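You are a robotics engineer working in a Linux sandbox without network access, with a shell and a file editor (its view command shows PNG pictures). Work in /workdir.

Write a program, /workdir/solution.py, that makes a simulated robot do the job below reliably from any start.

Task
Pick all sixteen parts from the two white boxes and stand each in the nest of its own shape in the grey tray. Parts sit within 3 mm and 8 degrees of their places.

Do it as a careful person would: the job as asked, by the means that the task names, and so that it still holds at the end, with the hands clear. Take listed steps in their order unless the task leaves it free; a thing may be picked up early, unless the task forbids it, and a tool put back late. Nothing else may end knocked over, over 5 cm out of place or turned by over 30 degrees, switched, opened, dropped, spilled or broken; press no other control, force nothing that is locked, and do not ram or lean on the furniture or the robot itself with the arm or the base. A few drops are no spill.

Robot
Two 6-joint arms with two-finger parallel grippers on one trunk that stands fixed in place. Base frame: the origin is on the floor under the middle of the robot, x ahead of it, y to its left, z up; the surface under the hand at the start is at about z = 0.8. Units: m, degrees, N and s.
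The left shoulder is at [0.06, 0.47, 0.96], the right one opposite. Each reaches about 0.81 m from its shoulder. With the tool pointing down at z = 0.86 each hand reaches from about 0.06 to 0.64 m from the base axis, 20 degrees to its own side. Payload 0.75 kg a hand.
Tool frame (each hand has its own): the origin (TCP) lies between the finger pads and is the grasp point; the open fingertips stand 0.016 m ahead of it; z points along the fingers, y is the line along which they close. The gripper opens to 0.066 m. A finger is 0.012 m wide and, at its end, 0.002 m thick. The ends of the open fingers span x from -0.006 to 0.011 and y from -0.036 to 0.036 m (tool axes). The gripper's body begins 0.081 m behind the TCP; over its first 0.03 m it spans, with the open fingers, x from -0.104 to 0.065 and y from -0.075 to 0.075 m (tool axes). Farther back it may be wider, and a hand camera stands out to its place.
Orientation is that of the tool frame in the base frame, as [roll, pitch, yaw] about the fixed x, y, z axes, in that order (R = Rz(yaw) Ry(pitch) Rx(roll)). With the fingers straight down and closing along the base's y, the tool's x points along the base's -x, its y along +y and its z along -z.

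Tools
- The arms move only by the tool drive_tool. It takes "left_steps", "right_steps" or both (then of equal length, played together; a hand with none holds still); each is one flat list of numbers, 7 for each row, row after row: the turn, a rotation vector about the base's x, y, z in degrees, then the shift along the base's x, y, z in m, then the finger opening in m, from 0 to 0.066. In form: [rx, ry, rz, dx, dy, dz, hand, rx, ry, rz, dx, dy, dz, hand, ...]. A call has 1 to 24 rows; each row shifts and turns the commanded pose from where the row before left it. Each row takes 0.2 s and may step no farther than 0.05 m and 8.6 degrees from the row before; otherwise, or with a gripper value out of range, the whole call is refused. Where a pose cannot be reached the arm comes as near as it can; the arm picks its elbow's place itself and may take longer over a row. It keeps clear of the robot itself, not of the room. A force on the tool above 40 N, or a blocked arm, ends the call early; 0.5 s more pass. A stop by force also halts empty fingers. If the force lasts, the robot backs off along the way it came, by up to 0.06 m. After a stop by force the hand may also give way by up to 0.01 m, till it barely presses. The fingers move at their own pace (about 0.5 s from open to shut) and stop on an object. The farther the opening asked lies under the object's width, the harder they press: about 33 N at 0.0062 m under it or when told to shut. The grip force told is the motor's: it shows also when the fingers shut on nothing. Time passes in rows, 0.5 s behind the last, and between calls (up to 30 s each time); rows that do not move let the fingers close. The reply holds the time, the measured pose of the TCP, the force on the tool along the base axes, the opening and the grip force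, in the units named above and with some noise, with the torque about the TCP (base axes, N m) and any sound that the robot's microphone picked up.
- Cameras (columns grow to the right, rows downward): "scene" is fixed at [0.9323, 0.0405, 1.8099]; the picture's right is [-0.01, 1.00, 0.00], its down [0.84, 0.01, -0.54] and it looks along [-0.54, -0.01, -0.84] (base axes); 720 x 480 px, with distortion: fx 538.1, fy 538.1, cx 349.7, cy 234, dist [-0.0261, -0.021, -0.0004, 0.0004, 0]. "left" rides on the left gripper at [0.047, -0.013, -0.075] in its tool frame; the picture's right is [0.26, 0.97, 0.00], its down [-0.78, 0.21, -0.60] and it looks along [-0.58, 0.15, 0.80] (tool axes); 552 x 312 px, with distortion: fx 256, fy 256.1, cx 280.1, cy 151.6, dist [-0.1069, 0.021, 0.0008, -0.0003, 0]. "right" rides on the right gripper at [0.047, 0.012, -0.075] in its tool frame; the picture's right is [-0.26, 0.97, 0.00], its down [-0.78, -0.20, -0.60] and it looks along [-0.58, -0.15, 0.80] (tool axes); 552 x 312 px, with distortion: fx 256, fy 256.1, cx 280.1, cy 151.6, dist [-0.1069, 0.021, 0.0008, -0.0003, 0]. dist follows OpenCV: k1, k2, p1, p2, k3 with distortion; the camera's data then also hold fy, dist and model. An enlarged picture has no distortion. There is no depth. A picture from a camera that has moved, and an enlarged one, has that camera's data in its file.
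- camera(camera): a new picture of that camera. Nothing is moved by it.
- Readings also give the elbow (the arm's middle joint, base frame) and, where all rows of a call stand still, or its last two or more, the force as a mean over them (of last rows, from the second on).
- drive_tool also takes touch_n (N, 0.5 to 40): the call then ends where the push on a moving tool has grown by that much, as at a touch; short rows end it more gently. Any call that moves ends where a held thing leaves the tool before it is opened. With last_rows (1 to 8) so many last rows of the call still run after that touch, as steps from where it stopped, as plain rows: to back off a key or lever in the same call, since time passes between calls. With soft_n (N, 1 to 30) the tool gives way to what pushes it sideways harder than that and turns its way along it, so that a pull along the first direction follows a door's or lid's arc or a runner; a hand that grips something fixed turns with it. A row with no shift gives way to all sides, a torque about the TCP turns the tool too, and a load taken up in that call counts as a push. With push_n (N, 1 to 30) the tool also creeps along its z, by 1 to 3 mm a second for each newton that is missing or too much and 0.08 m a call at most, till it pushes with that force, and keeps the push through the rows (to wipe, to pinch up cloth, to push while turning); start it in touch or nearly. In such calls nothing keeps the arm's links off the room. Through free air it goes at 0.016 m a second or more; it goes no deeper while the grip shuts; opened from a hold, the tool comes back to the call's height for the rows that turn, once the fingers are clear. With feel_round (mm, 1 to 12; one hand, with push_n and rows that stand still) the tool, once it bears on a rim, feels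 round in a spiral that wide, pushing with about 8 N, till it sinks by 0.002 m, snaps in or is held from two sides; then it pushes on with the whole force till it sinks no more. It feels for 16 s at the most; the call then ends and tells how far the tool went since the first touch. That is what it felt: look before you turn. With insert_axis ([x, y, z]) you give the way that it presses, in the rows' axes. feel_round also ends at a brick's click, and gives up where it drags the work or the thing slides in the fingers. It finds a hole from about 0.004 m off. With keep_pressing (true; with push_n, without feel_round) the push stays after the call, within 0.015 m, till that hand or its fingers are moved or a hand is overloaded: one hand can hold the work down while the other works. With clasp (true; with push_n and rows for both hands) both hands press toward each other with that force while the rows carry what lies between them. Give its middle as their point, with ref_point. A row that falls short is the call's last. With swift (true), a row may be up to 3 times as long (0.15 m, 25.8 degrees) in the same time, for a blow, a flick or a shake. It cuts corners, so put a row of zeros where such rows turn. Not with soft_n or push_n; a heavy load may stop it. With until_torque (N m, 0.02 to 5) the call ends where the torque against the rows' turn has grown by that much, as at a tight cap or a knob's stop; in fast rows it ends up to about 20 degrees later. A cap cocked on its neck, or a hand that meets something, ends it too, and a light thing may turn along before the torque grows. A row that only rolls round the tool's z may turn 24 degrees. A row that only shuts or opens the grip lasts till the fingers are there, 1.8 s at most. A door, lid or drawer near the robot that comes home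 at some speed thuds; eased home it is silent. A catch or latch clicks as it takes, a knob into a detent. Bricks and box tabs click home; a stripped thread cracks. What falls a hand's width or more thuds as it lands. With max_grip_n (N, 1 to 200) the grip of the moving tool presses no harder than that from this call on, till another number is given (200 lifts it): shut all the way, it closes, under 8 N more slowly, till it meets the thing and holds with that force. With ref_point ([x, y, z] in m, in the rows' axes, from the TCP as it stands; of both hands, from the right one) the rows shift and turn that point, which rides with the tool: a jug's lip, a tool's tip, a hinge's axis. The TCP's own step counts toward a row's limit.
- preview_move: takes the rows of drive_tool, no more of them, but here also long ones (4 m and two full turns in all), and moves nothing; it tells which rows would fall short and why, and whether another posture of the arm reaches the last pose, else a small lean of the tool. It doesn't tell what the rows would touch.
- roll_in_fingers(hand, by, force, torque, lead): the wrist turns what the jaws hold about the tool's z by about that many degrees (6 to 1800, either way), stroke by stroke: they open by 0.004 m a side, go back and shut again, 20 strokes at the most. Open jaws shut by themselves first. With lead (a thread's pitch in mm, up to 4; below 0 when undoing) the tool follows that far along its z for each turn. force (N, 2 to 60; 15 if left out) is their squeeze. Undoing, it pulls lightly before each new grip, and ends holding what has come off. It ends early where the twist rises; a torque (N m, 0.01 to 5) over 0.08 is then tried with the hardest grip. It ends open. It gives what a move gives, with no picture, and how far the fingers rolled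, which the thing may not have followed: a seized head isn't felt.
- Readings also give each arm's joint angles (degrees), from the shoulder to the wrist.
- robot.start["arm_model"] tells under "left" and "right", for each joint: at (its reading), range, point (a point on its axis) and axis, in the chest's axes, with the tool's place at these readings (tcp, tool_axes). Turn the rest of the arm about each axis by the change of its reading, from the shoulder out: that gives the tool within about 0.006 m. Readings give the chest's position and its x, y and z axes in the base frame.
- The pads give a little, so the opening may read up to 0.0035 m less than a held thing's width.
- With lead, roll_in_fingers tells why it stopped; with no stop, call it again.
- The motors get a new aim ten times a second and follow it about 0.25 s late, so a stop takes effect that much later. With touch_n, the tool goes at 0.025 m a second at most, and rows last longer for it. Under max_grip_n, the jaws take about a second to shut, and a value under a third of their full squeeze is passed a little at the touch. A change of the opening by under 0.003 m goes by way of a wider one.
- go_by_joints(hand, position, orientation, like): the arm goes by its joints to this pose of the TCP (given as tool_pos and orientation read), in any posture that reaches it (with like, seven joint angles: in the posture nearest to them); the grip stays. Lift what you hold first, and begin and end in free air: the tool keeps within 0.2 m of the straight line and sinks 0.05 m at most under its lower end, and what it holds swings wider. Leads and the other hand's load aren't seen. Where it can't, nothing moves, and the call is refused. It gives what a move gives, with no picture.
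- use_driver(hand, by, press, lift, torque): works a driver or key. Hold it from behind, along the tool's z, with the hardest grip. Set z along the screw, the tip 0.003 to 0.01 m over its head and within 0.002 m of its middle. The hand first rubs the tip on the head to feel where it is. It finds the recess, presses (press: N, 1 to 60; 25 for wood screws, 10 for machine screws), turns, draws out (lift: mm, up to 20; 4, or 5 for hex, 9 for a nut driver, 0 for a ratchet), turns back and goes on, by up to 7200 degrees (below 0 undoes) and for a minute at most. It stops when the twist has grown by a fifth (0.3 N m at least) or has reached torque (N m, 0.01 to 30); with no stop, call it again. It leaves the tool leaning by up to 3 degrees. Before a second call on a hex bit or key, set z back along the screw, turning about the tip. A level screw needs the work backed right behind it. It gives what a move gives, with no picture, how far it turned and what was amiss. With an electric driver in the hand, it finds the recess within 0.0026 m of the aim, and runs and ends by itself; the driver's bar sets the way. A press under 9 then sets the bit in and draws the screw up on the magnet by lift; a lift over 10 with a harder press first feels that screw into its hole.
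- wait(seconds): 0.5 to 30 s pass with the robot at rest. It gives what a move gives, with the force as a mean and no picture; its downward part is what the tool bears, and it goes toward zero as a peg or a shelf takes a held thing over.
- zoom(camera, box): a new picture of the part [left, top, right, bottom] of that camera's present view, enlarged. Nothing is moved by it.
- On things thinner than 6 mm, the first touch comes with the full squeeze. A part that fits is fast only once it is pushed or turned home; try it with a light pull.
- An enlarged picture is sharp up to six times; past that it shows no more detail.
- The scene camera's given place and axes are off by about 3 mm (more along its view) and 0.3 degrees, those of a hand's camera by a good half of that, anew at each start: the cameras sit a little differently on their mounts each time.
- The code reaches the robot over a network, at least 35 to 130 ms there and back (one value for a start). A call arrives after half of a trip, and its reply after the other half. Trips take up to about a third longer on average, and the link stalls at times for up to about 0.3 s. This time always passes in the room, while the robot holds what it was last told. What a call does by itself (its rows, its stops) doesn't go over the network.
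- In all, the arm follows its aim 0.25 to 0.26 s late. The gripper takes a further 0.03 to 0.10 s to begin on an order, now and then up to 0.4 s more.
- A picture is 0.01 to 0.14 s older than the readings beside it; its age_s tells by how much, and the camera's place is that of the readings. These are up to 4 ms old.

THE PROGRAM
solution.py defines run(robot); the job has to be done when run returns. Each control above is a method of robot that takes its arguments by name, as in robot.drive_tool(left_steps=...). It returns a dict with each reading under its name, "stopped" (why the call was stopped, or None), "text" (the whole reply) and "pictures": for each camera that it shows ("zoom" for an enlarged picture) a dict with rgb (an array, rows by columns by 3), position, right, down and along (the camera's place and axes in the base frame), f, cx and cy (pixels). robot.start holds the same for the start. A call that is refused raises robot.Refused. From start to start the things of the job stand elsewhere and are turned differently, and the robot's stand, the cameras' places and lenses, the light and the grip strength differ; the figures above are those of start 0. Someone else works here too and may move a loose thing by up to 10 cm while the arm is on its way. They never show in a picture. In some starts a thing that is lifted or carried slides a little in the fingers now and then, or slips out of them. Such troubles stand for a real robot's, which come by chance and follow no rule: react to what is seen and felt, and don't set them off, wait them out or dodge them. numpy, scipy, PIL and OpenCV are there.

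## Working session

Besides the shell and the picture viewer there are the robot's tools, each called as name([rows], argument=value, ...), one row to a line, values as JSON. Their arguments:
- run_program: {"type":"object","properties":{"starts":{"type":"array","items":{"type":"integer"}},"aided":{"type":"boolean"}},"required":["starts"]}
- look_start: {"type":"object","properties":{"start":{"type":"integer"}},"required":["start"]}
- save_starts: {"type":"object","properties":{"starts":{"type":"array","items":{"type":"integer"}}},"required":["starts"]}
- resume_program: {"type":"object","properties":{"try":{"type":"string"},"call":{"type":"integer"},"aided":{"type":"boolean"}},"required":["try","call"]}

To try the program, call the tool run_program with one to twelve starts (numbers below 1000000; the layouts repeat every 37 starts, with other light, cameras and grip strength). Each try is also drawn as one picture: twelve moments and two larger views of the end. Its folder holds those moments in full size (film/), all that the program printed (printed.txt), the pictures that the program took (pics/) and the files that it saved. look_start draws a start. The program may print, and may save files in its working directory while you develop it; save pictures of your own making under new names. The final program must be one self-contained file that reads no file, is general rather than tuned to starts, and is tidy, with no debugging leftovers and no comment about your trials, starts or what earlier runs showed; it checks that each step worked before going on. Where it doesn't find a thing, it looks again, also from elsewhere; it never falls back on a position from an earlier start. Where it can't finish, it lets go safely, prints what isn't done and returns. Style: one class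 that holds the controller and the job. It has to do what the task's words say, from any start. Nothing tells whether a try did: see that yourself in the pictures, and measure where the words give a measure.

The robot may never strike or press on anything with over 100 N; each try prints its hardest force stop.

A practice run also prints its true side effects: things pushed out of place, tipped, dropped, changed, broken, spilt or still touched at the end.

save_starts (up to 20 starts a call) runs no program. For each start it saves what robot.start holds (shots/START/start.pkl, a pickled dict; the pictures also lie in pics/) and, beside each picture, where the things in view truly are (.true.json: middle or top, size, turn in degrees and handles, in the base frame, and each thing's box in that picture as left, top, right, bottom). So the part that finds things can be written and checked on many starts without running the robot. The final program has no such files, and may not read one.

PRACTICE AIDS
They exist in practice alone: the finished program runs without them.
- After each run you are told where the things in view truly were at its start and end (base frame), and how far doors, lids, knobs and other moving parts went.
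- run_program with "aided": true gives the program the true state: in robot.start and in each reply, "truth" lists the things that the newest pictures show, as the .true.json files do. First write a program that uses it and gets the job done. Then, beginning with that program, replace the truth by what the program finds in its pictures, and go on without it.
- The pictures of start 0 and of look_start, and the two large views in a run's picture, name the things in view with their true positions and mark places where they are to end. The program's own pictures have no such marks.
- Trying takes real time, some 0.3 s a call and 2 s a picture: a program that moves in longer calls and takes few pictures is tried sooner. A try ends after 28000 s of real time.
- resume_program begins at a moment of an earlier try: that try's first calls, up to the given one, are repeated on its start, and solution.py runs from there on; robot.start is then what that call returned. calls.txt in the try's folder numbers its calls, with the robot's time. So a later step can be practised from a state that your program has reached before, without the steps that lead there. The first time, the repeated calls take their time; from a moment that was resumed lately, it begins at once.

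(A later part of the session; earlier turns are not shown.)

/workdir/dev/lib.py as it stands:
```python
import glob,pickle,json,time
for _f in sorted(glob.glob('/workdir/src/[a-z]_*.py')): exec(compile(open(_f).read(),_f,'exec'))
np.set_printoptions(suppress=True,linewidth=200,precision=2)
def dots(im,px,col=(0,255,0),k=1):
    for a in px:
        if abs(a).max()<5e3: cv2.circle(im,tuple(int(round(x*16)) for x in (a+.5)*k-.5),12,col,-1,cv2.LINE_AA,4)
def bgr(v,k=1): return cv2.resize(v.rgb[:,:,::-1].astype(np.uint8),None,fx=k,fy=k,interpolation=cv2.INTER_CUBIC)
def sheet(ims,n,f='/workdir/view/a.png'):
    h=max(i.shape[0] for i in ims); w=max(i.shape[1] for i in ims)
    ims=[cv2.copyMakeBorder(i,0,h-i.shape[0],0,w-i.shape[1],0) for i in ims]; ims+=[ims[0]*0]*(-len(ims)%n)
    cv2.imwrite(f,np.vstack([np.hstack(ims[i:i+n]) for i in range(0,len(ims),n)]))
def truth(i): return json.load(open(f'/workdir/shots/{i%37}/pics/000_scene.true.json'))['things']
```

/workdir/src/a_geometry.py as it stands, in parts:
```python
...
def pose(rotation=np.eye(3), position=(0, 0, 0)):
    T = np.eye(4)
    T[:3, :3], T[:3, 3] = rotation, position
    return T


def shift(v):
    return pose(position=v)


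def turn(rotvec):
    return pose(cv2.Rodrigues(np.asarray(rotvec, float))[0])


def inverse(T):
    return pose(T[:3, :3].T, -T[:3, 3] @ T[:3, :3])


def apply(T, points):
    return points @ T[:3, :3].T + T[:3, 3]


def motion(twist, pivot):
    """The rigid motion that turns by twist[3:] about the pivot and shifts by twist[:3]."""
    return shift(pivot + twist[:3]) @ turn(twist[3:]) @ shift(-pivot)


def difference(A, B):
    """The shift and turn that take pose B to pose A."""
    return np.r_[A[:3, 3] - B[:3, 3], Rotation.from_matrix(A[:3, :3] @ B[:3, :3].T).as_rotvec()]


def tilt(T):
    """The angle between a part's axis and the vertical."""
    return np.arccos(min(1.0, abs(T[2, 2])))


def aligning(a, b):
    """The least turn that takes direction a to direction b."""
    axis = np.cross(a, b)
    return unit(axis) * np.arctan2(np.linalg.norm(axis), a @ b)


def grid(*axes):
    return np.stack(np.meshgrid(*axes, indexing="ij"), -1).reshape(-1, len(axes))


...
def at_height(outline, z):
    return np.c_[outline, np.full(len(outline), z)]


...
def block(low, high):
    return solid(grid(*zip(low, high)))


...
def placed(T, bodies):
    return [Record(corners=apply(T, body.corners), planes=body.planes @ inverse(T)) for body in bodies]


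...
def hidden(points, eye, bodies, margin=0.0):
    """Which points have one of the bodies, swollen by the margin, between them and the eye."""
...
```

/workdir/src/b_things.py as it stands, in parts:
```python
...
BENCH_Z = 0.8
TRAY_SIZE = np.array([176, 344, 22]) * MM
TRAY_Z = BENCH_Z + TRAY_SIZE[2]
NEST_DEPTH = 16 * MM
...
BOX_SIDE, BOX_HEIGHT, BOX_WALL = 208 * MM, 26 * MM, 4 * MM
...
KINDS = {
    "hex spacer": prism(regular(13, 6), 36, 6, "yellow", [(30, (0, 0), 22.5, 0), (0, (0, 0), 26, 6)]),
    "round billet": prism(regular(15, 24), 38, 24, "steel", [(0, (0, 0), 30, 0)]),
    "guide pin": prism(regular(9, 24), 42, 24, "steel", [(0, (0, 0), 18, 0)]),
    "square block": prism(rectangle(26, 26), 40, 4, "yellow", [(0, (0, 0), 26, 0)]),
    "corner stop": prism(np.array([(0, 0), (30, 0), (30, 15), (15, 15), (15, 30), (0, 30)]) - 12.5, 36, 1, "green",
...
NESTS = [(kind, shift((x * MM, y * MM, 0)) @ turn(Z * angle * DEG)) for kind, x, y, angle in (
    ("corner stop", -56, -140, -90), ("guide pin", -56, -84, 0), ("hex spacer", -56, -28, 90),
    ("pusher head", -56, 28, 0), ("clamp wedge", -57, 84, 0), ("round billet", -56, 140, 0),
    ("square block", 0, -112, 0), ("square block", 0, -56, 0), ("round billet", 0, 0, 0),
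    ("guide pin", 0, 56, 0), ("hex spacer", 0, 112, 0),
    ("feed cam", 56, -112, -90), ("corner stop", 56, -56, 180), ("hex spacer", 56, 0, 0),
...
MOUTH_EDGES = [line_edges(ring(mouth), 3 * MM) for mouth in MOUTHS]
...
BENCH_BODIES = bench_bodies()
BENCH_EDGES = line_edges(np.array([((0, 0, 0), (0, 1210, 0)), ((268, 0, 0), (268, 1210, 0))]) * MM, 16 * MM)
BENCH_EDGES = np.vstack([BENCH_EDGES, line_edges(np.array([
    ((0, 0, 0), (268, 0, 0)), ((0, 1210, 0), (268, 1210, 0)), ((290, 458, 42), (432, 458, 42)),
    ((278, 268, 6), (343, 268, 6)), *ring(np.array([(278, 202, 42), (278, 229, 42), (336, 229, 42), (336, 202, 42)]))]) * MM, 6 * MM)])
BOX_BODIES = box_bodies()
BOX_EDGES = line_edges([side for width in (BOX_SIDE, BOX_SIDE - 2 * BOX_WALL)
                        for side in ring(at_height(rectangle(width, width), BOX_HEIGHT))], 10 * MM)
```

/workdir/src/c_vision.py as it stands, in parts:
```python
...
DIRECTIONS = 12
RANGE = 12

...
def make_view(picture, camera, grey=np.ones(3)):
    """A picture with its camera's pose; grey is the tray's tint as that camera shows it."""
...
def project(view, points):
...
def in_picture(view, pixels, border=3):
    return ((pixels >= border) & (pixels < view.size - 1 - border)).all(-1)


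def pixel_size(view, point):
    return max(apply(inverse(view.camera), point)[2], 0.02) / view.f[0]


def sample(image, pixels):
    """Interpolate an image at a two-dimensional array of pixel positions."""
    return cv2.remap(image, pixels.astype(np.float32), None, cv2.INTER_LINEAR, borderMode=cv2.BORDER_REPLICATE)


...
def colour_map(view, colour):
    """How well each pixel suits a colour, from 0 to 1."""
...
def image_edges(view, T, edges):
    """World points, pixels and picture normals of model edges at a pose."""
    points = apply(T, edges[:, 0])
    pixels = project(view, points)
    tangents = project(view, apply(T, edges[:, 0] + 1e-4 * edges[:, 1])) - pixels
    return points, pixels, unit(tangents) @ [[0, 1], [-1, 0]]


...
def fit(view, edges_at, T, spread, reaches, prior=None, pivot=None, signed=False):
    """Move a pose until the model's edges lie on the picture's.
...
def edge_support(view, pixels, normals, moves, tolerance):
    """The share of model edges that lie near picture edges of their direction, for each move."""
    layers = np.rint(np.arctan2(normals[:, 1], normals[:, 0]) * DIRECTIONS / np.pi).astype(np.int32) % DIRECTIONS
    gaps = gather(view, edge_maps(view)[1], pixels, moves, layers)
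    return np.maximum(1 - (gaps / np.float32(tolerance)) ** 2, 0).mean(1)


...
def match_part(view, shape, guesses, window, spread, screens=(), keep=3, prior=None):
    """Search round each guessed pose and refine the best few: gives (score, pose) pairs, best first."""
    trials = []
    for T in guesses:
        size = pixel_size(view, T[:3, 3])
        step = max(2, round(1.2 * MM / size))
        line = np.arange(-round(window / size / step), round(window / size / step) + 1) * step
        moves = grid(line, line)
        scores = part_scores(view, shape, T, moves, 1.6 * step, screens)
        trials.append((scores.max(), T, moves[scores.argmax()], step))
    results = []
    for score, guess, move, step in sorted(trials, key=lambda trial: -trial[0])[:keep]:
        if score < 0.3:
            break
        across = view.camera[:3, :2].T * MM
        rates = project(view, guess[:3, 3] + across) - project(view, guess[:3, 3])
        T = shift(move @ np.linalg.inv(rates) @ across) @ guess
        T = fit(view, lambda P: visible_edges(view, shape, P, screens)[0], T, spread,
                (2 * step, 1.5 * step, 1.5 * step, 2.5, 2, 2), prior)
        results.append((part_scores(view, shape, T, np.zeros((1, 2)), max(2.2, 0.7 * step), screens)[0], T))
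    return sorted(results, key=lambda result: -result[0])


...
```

View /workdir/view/a.png

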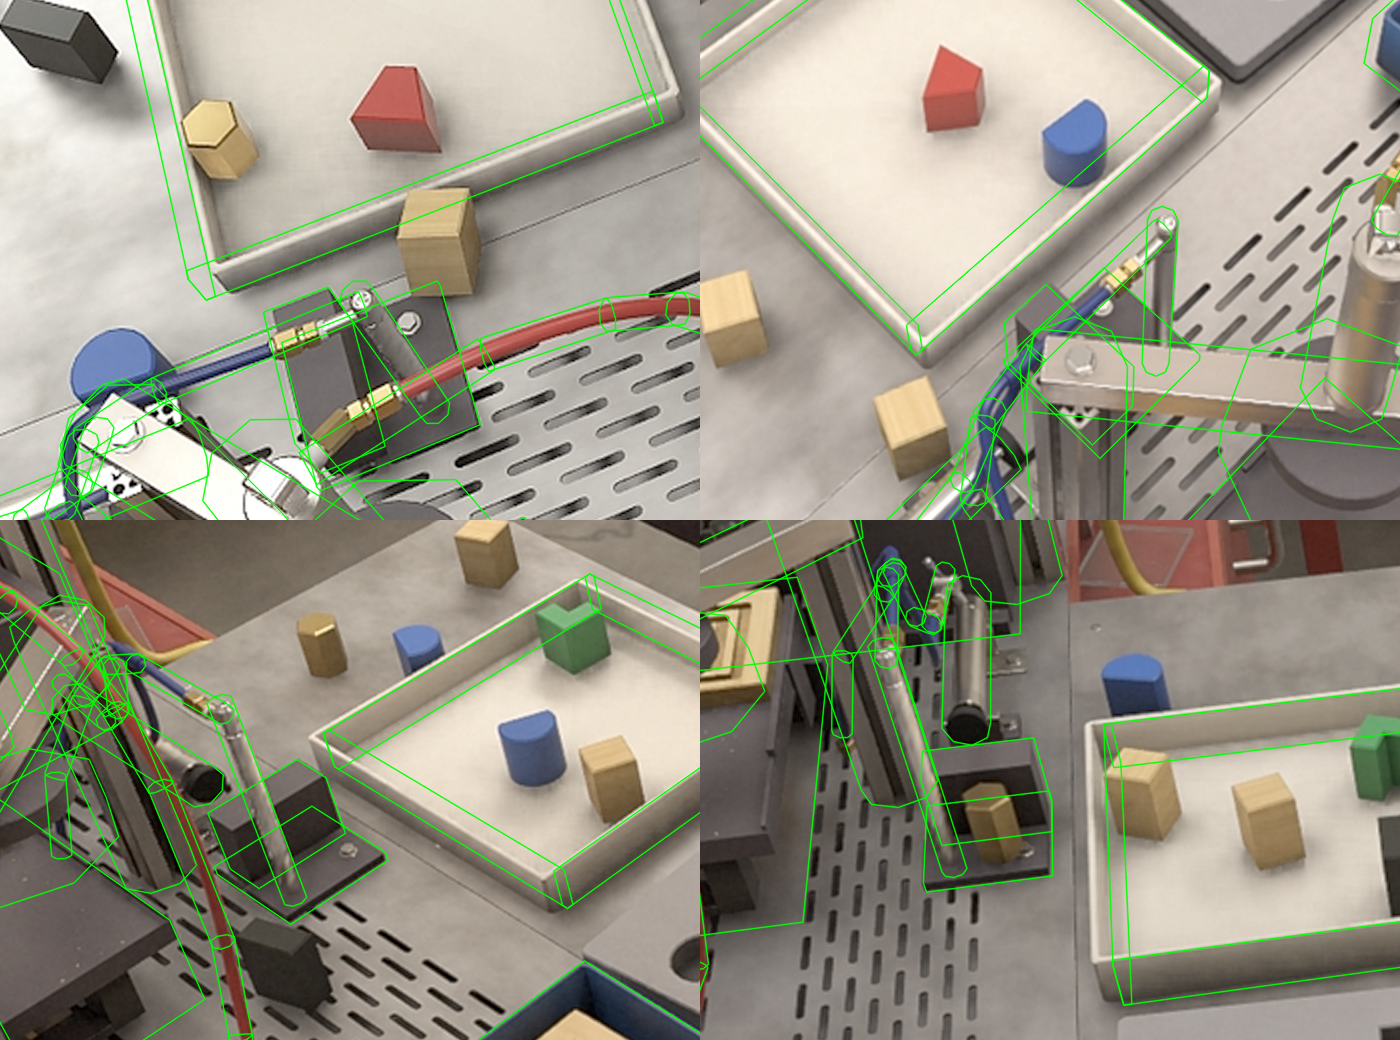

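```bash
cd /workdir; sed -i 's/scores = part_scores(view, shape, T, moves, 1.6 \* step, screens)/scores = part_scores(view, shape, T, moves, 1.6 * step)/' src/c_vision.py
cat >> src/b_things.py <<'E'
def furniture(cell):
    """Everything on the bench but the parts."""
    tray = block(-TRAY_SIZE * (0.5, 0.5, 1), TRAY_SIZE * (0.5, 0.5, 0))
    return (placed(cell.tray, [tray]) + placed(cell.bench, BENCH_BODIES)
            + [wall for box in cell.boxes for wall in placed(box, BOX_BODIES)])


def floor_height(cell, point):
    """The height of the surface on which a part at this point would rest."""
    floors = [(cell.tray, TRAY_SIZE[:2] / 2, TRAY_Z), (cell.bench @ shift((0.31, 0.248, 0)), (0.033, 0.02), BENCH_Z + 6 * MM)]
    floors += [(box, BOX_SIDE / 2, BENCH_Z + BOX_WALL) for box in cell.boxes]
    return next((z for T, half, z in floors if (abs(apply(inverse(T), point)[:2]) < half).all()), BENCH_Z)


def lowest(shape, T):
    return apply(T, shape.skin)[:, 2].min()


def seat(cell, nest):
    """The pose of a part that sits in a nest."""
    kind, T = NESTS[nest]
    return cell.tray @ T @ shift(Z * (KINDS[kind].height / 2 - NEST_DEPTH))


def nearest_twin(shape, T, like):
    """Of the poses in which a part looks as it does at T, the one nearest to another pose."""
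    twins = T @ shape.symmetries
    twin = twins[(twins[:, :3, :3] * like[:3, :3]).sum((1, 2)).argmax()]
    return twin @ turn(Z * (difference(like, twin)[3:] @ twin[:3, 2])) if shape.round else twin


def distinct(shape, rotations, apart):
    """The rotations, without those in which the part looks almost as it does in an earlier one."""
    kept, twins = [], np.zeros((0, 9))
    for T in rotations:
        if (twins @ T[:3, :3].ravel()).max(initial=-1) < 1 + 2 * np.cos(apart):
            kept.append(T)
            twins = np.vstack([twins, (T @ shape.symmetries)[:, :3, :3].reshape(-1, 9)])
    return kept


def attitudes(shape, manner, step):
    """The rotations in which a part stands, lies, leans or rests anyhow, a step apart."""
    ways = np.arange(0, 360, 45) * DEG
    if manner == "standing":
        rests = [np.eye(4)]
    elif manner == "lying":
        faces = at_height(ConvexHull(shape.outline).equations[:, :2], 0)
        rests = [turn(aligning(face, -Z)) for face in (faces if len(faces) < 9 else (X, -X))]
    else:
        leans = (20,) if manner == "leaning" else (42, 65, 88)
        rests = [turn(way * lean * DEG) for lean in leans for way in at_height(arc(1, ways), 0)]
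    return distinct(shape, [turn(Z * yaw) @ rest for rest in rests for yaw in np.arange(0, 2 * np.pi - 0.01, step)], 0.8 * step)


E
cat >> src/c_vision.py <<'E'
def spot_outline(view, edges, guess, reach, angles=(0,)):
    """Slide a level outline over the bench round a guess: gives the best score and pose."""
    size = pixel_size(view, guess[:3, 3])
    line = np.arange(-reach, reach + size, 1.5 * size)
    offsets = grid(line, line, [0])
    best = (-1, guess)
    for angle in angles:
        T = guess @ turn(Z * angle)
        points, _, normals = image_edges(view, T, edges)
        pixels = project(view, points + offsets[:, None])
        scores = edge_support(view, pixels, normals, np.zeros((1, 2)), 2.0)
        if scores.max() > best[0]:
            best = scores.max(), shift(offsets[scores.argmax()]) @ T
    return best[0], fit(view, lambda _: edges, best[1], LEVEL, (3, 2, 2))


def grounded(cell, view, shape, T):
    """Slide a part along the line of sight until it rests on the surface under it."""
    ray = T[:3, 3] - view.camera[:3, 3]
    for z in (TRAY_Z, BENCH_Z + 6 * MM, BENCH_Z + BOX_WALL, BENCH_Z):
        moved = shift(ray * (z - lowest(shape, T)) / ray[2]) @ T
        if floor_height(cell, moved[:3, 3]) > z - 0.5 * MM:
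            break
    return moved


def spot_parts(cell, view, kind, seeds, rotations, bodies):
    """Sightings of one kind of part near the seed points; the bodies may hide some of it."""
    shape = KINDS[kind]
    pixels = project(view, seeds)
    blur = 7 * MM / pixel_size(view, seeds.mean(0))
    tinted = sample(cv2.GaussianBlur(colour_map(view, shape.colour), (0, 0), blur), pixels[None])[0] > 0.12
    found = []
    for seed in seeds[tinted & in_picture(view, pixels)]:
        screens = [body for body in bodies if hidden(seed[None], view.camera[:3, 3], [body], 40 * MM)[0]]
        guesses = [grounded(cell, view, shape, shift(seed) @ rotations[0]) @ inverse(rotations[0]) @ R for R in rotations]
        for _, T in match_part(view, shape, guesses, 0.55 * SEED_STEP, LEVEL if tilt(rotations[0]) < DEG else LOOSE)[:1]:
            T = grounded(cell, view, shape, T)
            for score, T in settle_part(view, shape, T, screens):
                found.append(Record(kind=kind, shape=shape, pose=grounded(cell, view, shape, T), score=score))
    return found


def settle_part(view, shape, T, screens):
    """Fit a part freely and level: gives the level fit, unless the free one is clearly better."""
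    fits = match_part(view, shape, [T], 0, LOOSE, screens)
    if fits and tilt(fits[0][1]) < 25 * DEG:
        free = fits[0][1]
        level = motion(np.r_[0, 0, 0, aligning(free[:3, 2] * np.sign(free[2, 2]), Z)], free[:3, 3]) @ free
        for score, level in match_part(view, shape, [T if tilt(T) < DEG else level], 0, LEVEL, screens):
            if tilt(free) < 6 * DEG or score > fits[0][0] - 0.06:
                return [(score, level)]
    return fits


E
sed -i 's/^RANGE = 12/RANGE = 12\nSEED_STEP = 30 * MM\nLEVEL = np.array([0.02, 0.02, 1e-5, 1e-5, 1e-5, 0.3])\nLOOSE = np.array([0.02, 0.02, 1e-5, 0.3, 0.3, 0.3])/' src/c_vision.py
cat > dev/t12.py <<'E'
from lib import *
import sys
E=np.vstack(MOUTH_EDGES)
cal=pickle.load(open('dev/scenecal.pkl','rb'))
for s in map(int,sys.argv[1:]):
    st,o,m,full,_=pickle.load(open(f'runs/008_start{s}/out.pkl','rb'))
    C,T=cal[s]; t0=time.time()
    v=make_view(full['pictures']['scene'],C)
    g=np.median(sample(v.rgb,project(v,apply(T,grid([-.028,.028],np.linspace(-.15,.15,30),[0])))[None])[0],0); g/=g.mean()
    sb,B=spot_outline(v,BENCH_EDGES,shift(np.r_[T[:2,3]-[.16,.59],.8]),.15)
    bx=[spot_outline(v,BOX_EDGES,B@shift([.145,y,0]),.06,np.arange(-8,9,2)*DEG) for y in(.28,.905)]
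    cell=Record(tray=T,bench=B,boxes=[b for _,b in bx]); F=furniture(cell)
    print(s,'bench',round(sb,2),B[:2,3]*1e3,[(round(float(a),2),apply(inverse(B),b[:3,3])[:2].round(3).tolist(),round(b[1,0]/DEG)) for a,b in bx],round(time.time()-t0,1))
    found=[]
    for c,z in o:
        if not z: continue
        v=make_view(z['pictures']['zoom'],C,g); seeds=grid(np.arange(-.12,.121,.03)+c[0],np.arange(-.09,.091,.03)+c[1],[.822]); b=apply(inverse(B),seeds)
        seeds=seeds[(b[:,0]>-.01)&(b[:,1]>0)&(b[:,1]<1.21)&((b[:,0]<.295)|((b[:,0]<.45)&(b[:,1]<.47)&(b[:,1]>.12)))]
        if len(seeds)==0: continue
        for k in KINDS: found+=spot_parts(cell,v,k,seeds,attitudes(KINDS[k],'standing',15*DEG),F)
    found.sort(key=lambda f:-f.score); kept=[]
    for f in found:
        if all(np.linalg.norm((f.pose-k.pose)[:3,3])>.018 for k in kept): kept.append(f)
    line=''
    for k in KINDS:
        tr=[t for t in truth(s) if t['name']==k]; n=len(tr) or 1; line+=k.split()[0]+':'
        for f in [f for f in kept if f.kind==k][:n+1]:
            d=min([np.linalg.norm(f.pose[:2,3]-t['centre'][:2]) for t in tr]+[1]); line+=' %d%s'%(f.score*100,'' if d<.008 else '?')
        line+=' | '
    print(line,round(time.time()-t0))
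E
export OMP_NUM_THREADS=1; (python3 dev/t12.py 37 1 4 5 6 9 > /tmp/a.txt &  python3 dev/t12.py 12 20 23 28 31 35 > /tmp/b.txt; wait); cat /tmp/a.txt /tmp/b.txt
```

```text
Traceback (most recent call last):
  File "/workdir/dev/t12.py", line 10, in <module>
    sb,B=spot_outline(v,BENCH_EDGES,shift(np.r_[T[:2,3]-[.16,.59],.8]),.15)
         ~~~~~~~~~~~~^^^^^^^^^^^^^^^^^^^^^^^^^^^^^^^^^^^^^^^^^^^^^^^^^^^^^^
  File "/workdir/src/c_vision.py", line 247, in spot_outline
    scores = edge_support(view, pixels, normals, np.zeros((1, 2)), 2.0)
  File "/workdir/src/c_vision.py", line 153, in edge_support
    gaps = gather(view, edge_maps(view)[1], pixels, moves, layers)
  File "/workdir/src/c_vision.py", line 147, in gather
    return image.ravel()[(rows + layers * height) * width + columns]
                          ~~~~~^~~~~~~~~~~~~~~~~
ValueError: operands could not be broadcast together with shapes (5184,2) (305,) 
Traceback (most recent call last):
  File "/workdir/dev/t12.py", line 10, in <module>
    sb,B=spot_outline(v,BENCH_EDGES,shift(np.r_[T[:2,3]-[.16,.59],.8]),.15)
         ~~~~~~~~~~~~^^^^^^^^^^^^^^^^^^^^^^^^^^^^^^^^^^^^^^^^^^^^^^^^^^^^^^
  File "/workdir/src/c_vision.py", line 247, in spot_outline
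    scores = edge_support(view, pixels, normals, np.zeros((1, 2)), 2.0)
  File "/workdir/src/c_vision.py", line 153, in edge_support
    gaps = gather(view, edge_maps(view)[1], pixels, moves, layers)
  File "/workdir/src/c_vision.py", line 147, in gather
    return image.ravel()[(rows + layers * height) * width + columns]
                          ~~~~~^~~~~~~~~~~~~~~~~
ValueError: operands could not be broadcast together with shapes (10816,2) (305,) 
```

```bash
cd /workdir && ls -la . src dev runs && cat src/a_geometry.py
```

```text
.:
total 44
drwxr-xr-x  9 agent agent 4096 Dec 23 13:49 .
drwxr-xr-x 22 root  root  4096 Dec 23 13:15 ..
drwxr-xr-x  2 agent agent 4096 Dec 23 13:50 dev
drwxr-xr-x  2 agent agent 4096 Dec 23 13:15 pics
drwxr-xr-x 19 agent agent 4096 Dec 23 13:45 runs
drwxr-xr-x 42 agent agent 4096 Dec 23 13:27 shots
-rw-r--r--  1 agent agent 2596 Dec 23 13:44 solution.py
drwxr-xr-x  2 agent agent 4096 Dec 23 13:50 src
drwxr-xr-x  3 agent agent 4096 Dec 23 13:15 start0
drwxr-xr-x  2 agent agent 4096 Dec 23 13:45 view

dev:
total 108
drwxr-xr-x 2 agent agent  4096 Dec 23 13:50 .
drwxr-xr-x 9 agent agent  4096 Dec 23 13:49 ..
-rw-r--r-- 1 agent agent 11769 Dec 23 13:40 cal.pkl
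-rw-r--r-- 1 agent agent  2182 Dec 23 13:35 common.py
-rw-r--r-- 1 agent agent   794 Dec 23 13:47 corners.pkl
-rw-r--r-- 1 agent agent  3017 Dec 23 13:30 frames.pkl
-rw-r--r-- 1 agent agent  1077 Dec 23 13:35 kin.py
-rw-r--r-- 1 agent agent   863 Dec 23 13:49 lib.py
-rw-r--r-- 1 agent agent  4010 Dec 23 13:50 scenecal.pkl
-rw-r--r-- 1 agent agent   698 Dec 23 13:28 survey.py
-rw-r--r-- 1 agent agent   932 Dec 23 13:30 t1.py
-rw-r--r-- 1 agent agent   693 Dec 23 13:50 t10.py
-rw-r--r-- 1 agent agent  1009 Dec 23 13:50 t11.py
-rw-r--r-- 1 agent agent  1810 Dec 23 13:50 t12.py
-rw-r--r-- 1 agent agent  2106 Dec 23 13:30 t2.py
-rw-r--r-- 1 agent agent   895 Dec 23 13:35 t3.py
-rw-r--r-- 1 agent agent  1242 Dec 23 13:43 t4.py
-rw-r--r-- 1 agent agent   872 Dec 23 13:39 t5.py
-rw-r--r-- 1 agent agent   971 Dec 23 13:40 t6.py
-rw-r--r-- 1 agent agent   628 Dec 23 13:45 t7.py
-rw-r--r-- 1 agent agent  4584 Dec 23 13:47 t8.py
-rw-r--r-- 1 agent agent  1510 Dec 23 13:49 t9.py
-rw-r--r-- 1 agent agent  4177 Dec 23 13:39 vis0.py

runs:
total 76
drwxr-xr-x 19 agent agent 4096 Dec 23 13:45 .
drwxr-xr-x  9 agent agent 4096 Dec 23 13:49 ..
drwxr-xr-x  3 agent agent 4096 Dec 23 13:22 002_start1
drwxr-xr-x  4 agent agent 4096 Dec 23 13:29 004_start0
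drwxr-xr-x  4 agent agent 4096 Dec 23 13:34 005_start14
drwxr-xr-x  4 agent agent 4096 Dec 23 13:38 006_start14
drwxr-xr-x  4 agent agent 4096 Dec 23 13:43 007_start7
drwxr-xr-x  4 agent agent 4096 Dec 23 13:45 008_start1
drwxr-xr-x  4 agent agent 4096 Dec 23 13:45 008_start12
drwxr-xr-x  4 agent agent 4096 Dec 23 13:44 008_start20
drwxr-xr-x  4 agent agent 4096 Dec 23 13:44 008_start23
drwxr-xr-x  4 agent agent 4096 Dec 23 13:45 008_start28
drwxr-xr-x  4 agent agent 4096 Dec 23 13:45 008_start31
drwxr-xr-x  4 agent agent 4096 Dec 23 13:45 008_start35
drwxr-xr-x  4 agent agent 4096 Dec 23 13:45 008_start37
drwxr-xr-x  4 agent agent 4096 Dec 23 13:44 008_start4
drwxr-xr-x  4 agent agent 4096 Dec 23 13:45 008_start5
drwxr-xr-x  4 agent agent 4096 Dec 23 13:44 008_start6
drwxr-xr-x  4 agent agent 4096 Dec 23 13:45 008_start9

src:
total 44
drwxr-xr-x 2 agent agent  4096 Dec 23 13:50 .
drwxr-xr-x 9 agent agent  4096 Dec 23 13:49 ..
-rw-r--r-- 1 agent agent  4490 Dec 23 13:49 a_geometry.py
-rw-r--r-- 1 agent agent  9020 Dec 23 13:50 b_things.py
-rw-r--r-- 1 agent agent 15020 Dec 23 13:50 c_vision.py
"""Stand sixteen parts in the nests of a tray with two soft-jointed arms.

The scene camera finds the bench, the tray and the parts by fitting their outlines to its pictures. Each arm
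is calibrated against the tray with its hand camera, which then guides every grasp and every insertion.
Poses are 4 x 4 matrices; lengths are in metres unless a table says otherwise.
"""
from types import SimpleNamespace as Record

import cv2
import numpy as np
from scipy.spatial import ConvexHull
from scipy.spatial.transform import Rotation

MM = 0.001
DEG = np.pi / 180
X, Y, Z = np.eye(3)


# ---------------------------------------------------------------- poses and solids

def unit(v):
    return v / (np.linalg.norm(v, axis=-1, keepdims=True) + 1e-12)


def pose(rotation=np.eye(3), position=(0, 0, 0)):
    T = np.eye(4)
    T[:3, :3], T[:3, 3] = rotation, position
    return T


def shift(v):
    return pose(position=v)


def turn(rotvec):
    return pose(cv2.Rodrigues(np.asarray(rotvec, float))[0])


def inverse(T):
    return pose(T[:3, :3].T, -T[:3, 3] @ T[:3, :3])


def apply(T, points):
    return points @ T[:3, :3].T + T[:3, 3]


def motion(twist, pivot):
    """The rigid motion that turns by twist[3:] about the pivot and shifts by twist[:3]."""
    return shift(pivot + twist[:3]) @ turn(twist[3:]) @ shift(-pivot)


def difference(A, B):
    """The shift and turn that take pose B to pose A."""
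    return np.r_[A[:3, 3] - B[:3, 3], Rotation.from_matrix(A[:3, :3] @ B[:3, :3].T).as_rotvec()]


def tilt(T):
    """The angle between a part's axis and the vertical."""
    return np.arccos(min(1.0, abs(T[2, 2])))


def aligning(a, b):
    """The least turn that takes direction a to direction b."""
    axis = np.cross(a, b)
    return unit(axis) * np.arctan2(np.linalg.norm(axis), a @ b)


def grid(*axes):
    return np.stack(np.meshgrid(*axes, indexing="ij"), -1).reshape(-1, len(axes))


def arc(radius, angles):
    return radius * np.c_[np.cos(angles), np.sin(angles)]


def regular(radius, corners):
    return arc(radius, np.arange(corners) * 2 * np.pi / corners)


def rectangle(a, b):
    return np.array([[a, -b], [a, b], [-a, b], [-a, -b]]) / 2


def at_height(outline, z):
    return np.c_[outline, np.full(len(outline), z)]


def side_normals(outline):
    return unit(np.roll(outline, -1, 0) - outline) @ [[0, -1], [1, 0]]


def grown(outline, by):
    after = side_normals(outline)
    before = np.roll(after, 1, 0)
    return outline + by * (after + before) / (1 + (after * before).sum(1))[:, None]


def along(a, b, step):
    """Evenly spread points inside the segment from a to b."""
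    count = max(1, round(np.linalg.norm(b - a) / step))
    return a + np.outer((np.arange(count) + 0.5) / count, b - a)


def line_edges(segments, step):
    """Rows of (point, tangent) along the segments."""
    return np.array([(p, unit(b - a)) for a, b in segments for p in along(a, b, step)])


def ring(corners):
    return list(zip(corners, np.roll(corners, -1, 0)))


def solid(corners):
    """A convex body as its corners and its bounding planes."""
    return Record(corners=corners, planes=np.unique(ConvexHull(corners).equations.round(7), axis=0))


def block(low, high):
    return solid(grid(*zip(low, high)))


def rod(a, b, radius):
    section = apply(turn(aligning(Z, unit(b - a))), at_height(regular(radius * 1.08, 8), 0))
    return solid(np.vstack([a + section, b + section]))


def placed(T, bodies):
    return [Record(corners=apply(T, body.corners), planes=body.planes @ inverse(T)) for body in bodies]


def distances(points, bodies, limit):
    """How far each point lies outside the nearest body, up to the limit."""
    result = np.full(len(points), limit)
    low, high = points.min(0) - limit, points.max(0) + limit
    for body in bodies:
        if (body.corners.max(0) > low).all() and (body.corners.min(0) < high).all():
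            result = np.minimum(result, (body.planes[:, :3] @ points.T + body.planes[:, 3:]).max(0))
    return result


def hidden(points, eye, bodies, margin=0.0):
    """Which points have one of the bodies, swollen by the margin, between them and the eye."""
    result = np.zeros(len(points), bool)
    for body in bodies:
        start = (body.planes[:, :3] @ eye + body.planes[:, 3] - margin)[:, None]
        slope = body.planes[:, :3] @ (points - eye).T + 1e-12
        cut = -start / slope
        result |= np.where(slope < 0, cut, 0).max(0) < np.where(slope > 0, cut, 1).min(0, initial=1)
    return result
```

```bash
cd /workdir && cat src/b_things.py
```

```text
# ---------------------------------------------------------------- parts, tray and bench

BENCH_Z = 0.8
TRAY_SIZE = np.array([176, 344, 22]) * MM
TRAY_Z = BENCH_Z + TRAY_SIZE[2]
NEST_DEPTH = 16 * MM
NEST_PLAY = 1.25 * MM
BOX_SIDE, BOX_HEIGHT, BOX_WALL = 208 * MM, 26 * MM, 4 * MM
CHAMFER = 1 * MM


def prism_edges(outline, height):
    """Rows of (point, tangent, normal of one face, normal of the other), and which of them are sharp."""
    sides = at_height(side_normals(outline), 0)
    rows, sharp = [], []

    def add(a, b, first, second, is_sharp=True):
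        for point in along(a, b, 3 * MM):
            rows.append((point, unit(b - a), first, second))
            sharp.append(is_sharp)

    for end in (1, -1):
        outer = ring(at_height(outline, end * (height / 2 - CHAMFER)))
        inner = ring(at_height(grown(outline, -CHAMFER), end * height / 2))
        for side, wide, narrow in zip(sides, outer, inner):
            add(*wide, side, unit(side + end * Z))
            add(*narrow, unit(side + end * Z), end * Z)
    rise = (height / 2 - CHAMFER) * Z
    for corner, side, before in zip(at_height(outline, 0), sides, np.roll(sides, 1, 0)):
        add(corner - rise, corner + rise, side, before, side @ before < 0.9)
    return np.array(rows), np.array(sharp)


def prism(outline, height, turns, colour, pinches, mirror=X, pieces=(slice(None),)):
    """A kind of part, given in mm. A pinch is (direction in degrees, middle, width, cost of using it)."""
    outline, height = np.array(outline) * MM, height * MM
    edges, sharp = prism_edges(outline, height)
    spins = [turn(Z * 2 * np.pi * i / turns) for i in range(turns)]
    bodies = [solid(np.vstack([at_height(outline[piece], z) for z in (-height / 2, height / 2)])) for piece in pieces]
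    rim = np.vstack([outline, line_edges(ring(outline), 8 * MM)[:, 0]]) if len(outline) < 9 else outline[::2]
    return Record(outline=outline, height=height, turns=turns, colour=colour, pinches=pinches, edges=edges, sharp=sharp,
                  round=turns > 6, symmetries=np.array(spins + [s @ turn(unit(mirror) * np.pi) for s in spins]),
                  bodies=bodies, skin=np.vstack([at_height(rim, z) for z in np.linspace(-0.5, 0.5, 4) * height]))


KINDS = {
    "hex spacer": prism(regular(13, 6), 36, 6, "yellow", [(30, (0, 0), 22.5, 0), (0, (0, 0), 26, 6)]),
    "round billet": prism(regular(15, 24), 38, 24, "steel", [(0, (0, 0), 30, 0)]),
    "guide pin": prism(regular(9, 24), 42, 24, "steel", [(0, (0, 0), 18, 0)]),
    "square block": prism(rectangle(26, 26), 40, 4, "yellow", [(0, (0, 0), 26, 0)]),
    "corner stop": prism(np.array([(0, 0), (30, 0), (30, 15), (15, 15), (15, 30), (0, 30)]) - 12.5, 36, 1, "green",
                         [(0, (2.5, -5), 30, 0), (90, (-5, 2.5), 30, 0), (135, (2.5, 2.5), 42.4, 9)],
                         mirror=X + Y, pieces=([0, 1, 2, 3], [0, 3, 4, 5])),
    "clamp wedge": prism([(13, -17), (13, 17), (-13, 7), (-13, -7)], 36, 1, "red",
                         [(0, (0, 0), 26, 0), (90, (4, 0), 31, 9)]),
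    "feed cam": prism(arc(17, np.linspace(-1, 1, 17) * np.arccos(-8 / 17)), 36, 1, "blue",
                      [(0, (4.5, 0), 25, 0), (90, (0.5, 0), 34, 2)]),
    "pusher head": prism(rectangle(17, 36), 44, 2, "black", [(0, (0, 0), 16, 0), (90, (0, 0), 36, 0.5)]),
}

# Kind, place on the tray's top (mm) and turn (degrees).
NESTS = [(kind, shift((x * MM, y * MM, 0)) @ turn(Z * angle * DEG)) for kind, x, y, angle in (
    ("corner stop", -56, -140, -90), ("guide pin", -56, -84, 0), ("hex spacer", -56, -28, 90),
    ("pusher head", -56, 28, 0), ("clamp wedge", -57, 84, 0), ("round billet", -56, 140, 0),
    ("square block", 0, -112, 0), ("square block", 0, -56, 0), ("round billet", 0, 0, 0),
    ("guide pin", 0, 56, 0), ("hex spacer", 0, 112, 0),
    ("feed cam", 56, -112, -90), ("corner stop", 56, -56, 180), ("hex spacer", 56, 0, 0),
    ("clamp wedge", 56, 55, 90), ("feed cam", 56, 112, 0))]
MOUTHS = [apply(T, at_height(grown(KINDS[kind].outline, NEST_PLAY), 0)) for kind, T in NESTS]
MOUTH_EDGES = [line_edges(ring(mouth), 3 * MM) for mouth in MOUTHS]


def box_bodies():
    half = BOX_SIDE / 2
    wall = block((half - BOX_WALL, -half, 0), (half, half, BOX_HEIGHT))
    return [placed(turn(Z * i * np.pi / 2), [wall])[0] for i in range(4)]


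def bench_bodies():
    """The machine and the stock on the bench, measured from the bench's near right corner."""
    blocks = [((278, 200, 0), (343, 268, 6)), ((278, 202, 0), (336, 229, 42)),  # stop block on its plate
              ((405, 40, 0), (560, 280, 58)), ((295, -200, 0), (560, 30, 110)),  # press bed, magazine
              ((290, 458, 0), (432, 722, 42)), ((294, 730, 0), (424, 866, 22)),  # blanks, cork
              ((290, 880, 0), (400, 1135, 10)), ((560, 150, 0), (720, 900, 100))]  # coasters, valves
    rods = [(6, [(329, 252, 0), (329, 252, 138)]),  # stop cylinder
            (12, [(318, 30, 29), (317, 163, 29)]),  # pusher cylinder
            (19, [(360, 169, 0), (360, 169, 170)]), (19, [(522, 303, 0), (522, 303, 170)]),  # press posts
            (15, [(346, 160, 160), (534, 312, 160)]), (16, [(439, 236, 170), (439, 236, 296)]),  # press beam, ram
            (42, [(439, 236, 110), (439, 236, 135)]), (25, [(297, -30, 0), (297, -30, 800)]),  # press plate, guard post
            (5, [(329, 252, 130), (331, 175, 130), (332, 144, 116), (345, 125, 92), (376, 127, 58), (390, 126, 10)]),
            (5, [(324, 45, 55), (330, 102, 56), (332, 130, 78), (332, 150, 118)]),  # blue hoses
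            (5, [(435, 245, 277), (421, 302, 272), (419, 340, 259), (419, 361, 240), (420, 377, 205),
                 (420, 374, 110), (431, 378, 58), (463, 405, 12), (530, 460, 6)])]  # red hose
    return ([block(*np.array(corners) * MM) for corners in blocks]
            + [rod(np.array(a) * MM, np.array(b) * MM, radius * MM) for radius, path in rods for a, b in zip(path, path[1:])])


BENCH_SIZE = np.array([720, 1210]) * MM
BENCH_BODIES = bench_bodies()
BENCH_EDGES = line_edges(np.array([((0, 0, 0), (0, 1210, 0)), ((268, 0, 0), (268, 1210, 0))]) * MM, 16 * MM)
BENCH_EDGES = np.vstack([BENCH_EDGES, line_edges(np.array([
    ((0, 0, 0), (268, 0, 0)), ((0, 1210, 0), (268, 1210, 0)), ((290, 458, 42), (432, 458, 42)),
    ((278, 268, 6), (343, 268, 6)), *ring(np.array([(278, 202, 42), (278, 229, 42), (336, 229, 42), (336, 202, 42)]))]) * MM, 6 * MM)])
BOX_BODIES = box_bodies()
BOX_EDGES = line_edges([side for width in (BOX_SIDE, BOX_SIDE - 2 * BOX_WALL)
                        for side in ring(at_height(rectangle(width, width), BOX_HEIGHT))], 10 * MM)


def furniture(cell):
    """Everything on the bench but the parts."""
    tray = block(-TRAY_SIZE * (0.5, 0.5, 1), TRAY_SIZE * (0.5, 0.5, 0))
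    return (placed(cell.tray, [tray]) + placed(cell.bench, BENCH_BODIES)
            + [wall for box in cell.boxes for wall in placed(box, BOX_BODIES)])


def floor_height(cell, point):
    """The height of the surface on which a part at this point would rest."""
    floors = [(cell.tray, TRAY_SIZE[:2] / 2, TRAY_Z), (cell.bench @ shift((0.31, 0.248, 0)), (0.033, 0.02), BENCH_Z + 6 * MM)]
    floors += [(box, BOX_SIDE / 2, BENCH_Z + BOX_WALL) for box in cell.boxes]
    return next((z for T, half, z in floors if (abs(apply(inverse(T), point)[:2]) < half).all()), BENCH_Z)


def lowest(shape, T):
    return apply(T, shape.skin)[:, 2].min()


def seat(cell, nest):
    """The pose of a part that sits in a nest."""
    kind, T = NESTS[nest]
    return cell.tray @ T @ shift(Z * (KINDS[kind].height / 2 - NEST_DEPTH))


def nearest_twin(shape, T, like):
    """Of the poses in which a part looks as it does at T, the one nearest to another pose."""
    twins = T @ shape.symmetries
    twin = twins[(twins[:, :3, :3] * like[:3, :3]).sum((1, 2)).argmax()]
    return twin @ turn(Z * (difference(like, twin)[3:] @ twin[:3, 2])) if shape.round else twin


def distinct(shape, rotations, apart):
    """The rotations, without those in which the part looks almost as it does in an earlier one."""
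    kept, twins = [], np.zeros((0, 9))
    for T in rotations:
        if (twins @ T[:3, :3].ravel()).max(initial=-1) < 1 + 2 * np.cos(apart):
            kept.append(T)
            twins = np.vstack([twins, (T @ shape.symmetries)[:, :3, :3].reshape(-1, 9)])
    return kept


def attitudes(shape, manner, step):
    """The rotations in which a part stands, lies, leans or rests anyhow, a step apart."""
    ways = np.arange(0, 360, 45) * DEG
    if manner == "standing":
        rests = [np.eye(4)]
    elif manner == "lying":
        faces = at_height(ConvexHull(shape.outline).equations[:, :2], 0)
        rests = [turn(aligning(face, -Z)) for face in (faces if len(faces) < 9 else (X, -X))]
    else:
        leans = (20,) if manner == "leaning" else (42, 65, 88)
        rests = [turn(way * lean * DEG) for lean in leans for way in at_height(arc(1, ways), 0)]
    return distinct(shape, [turn(Z * yaw) @ rest for rest in rests for yaw in np.arange(0, 2 * np.pi - 0.01, step)], 0.8 * step)
```

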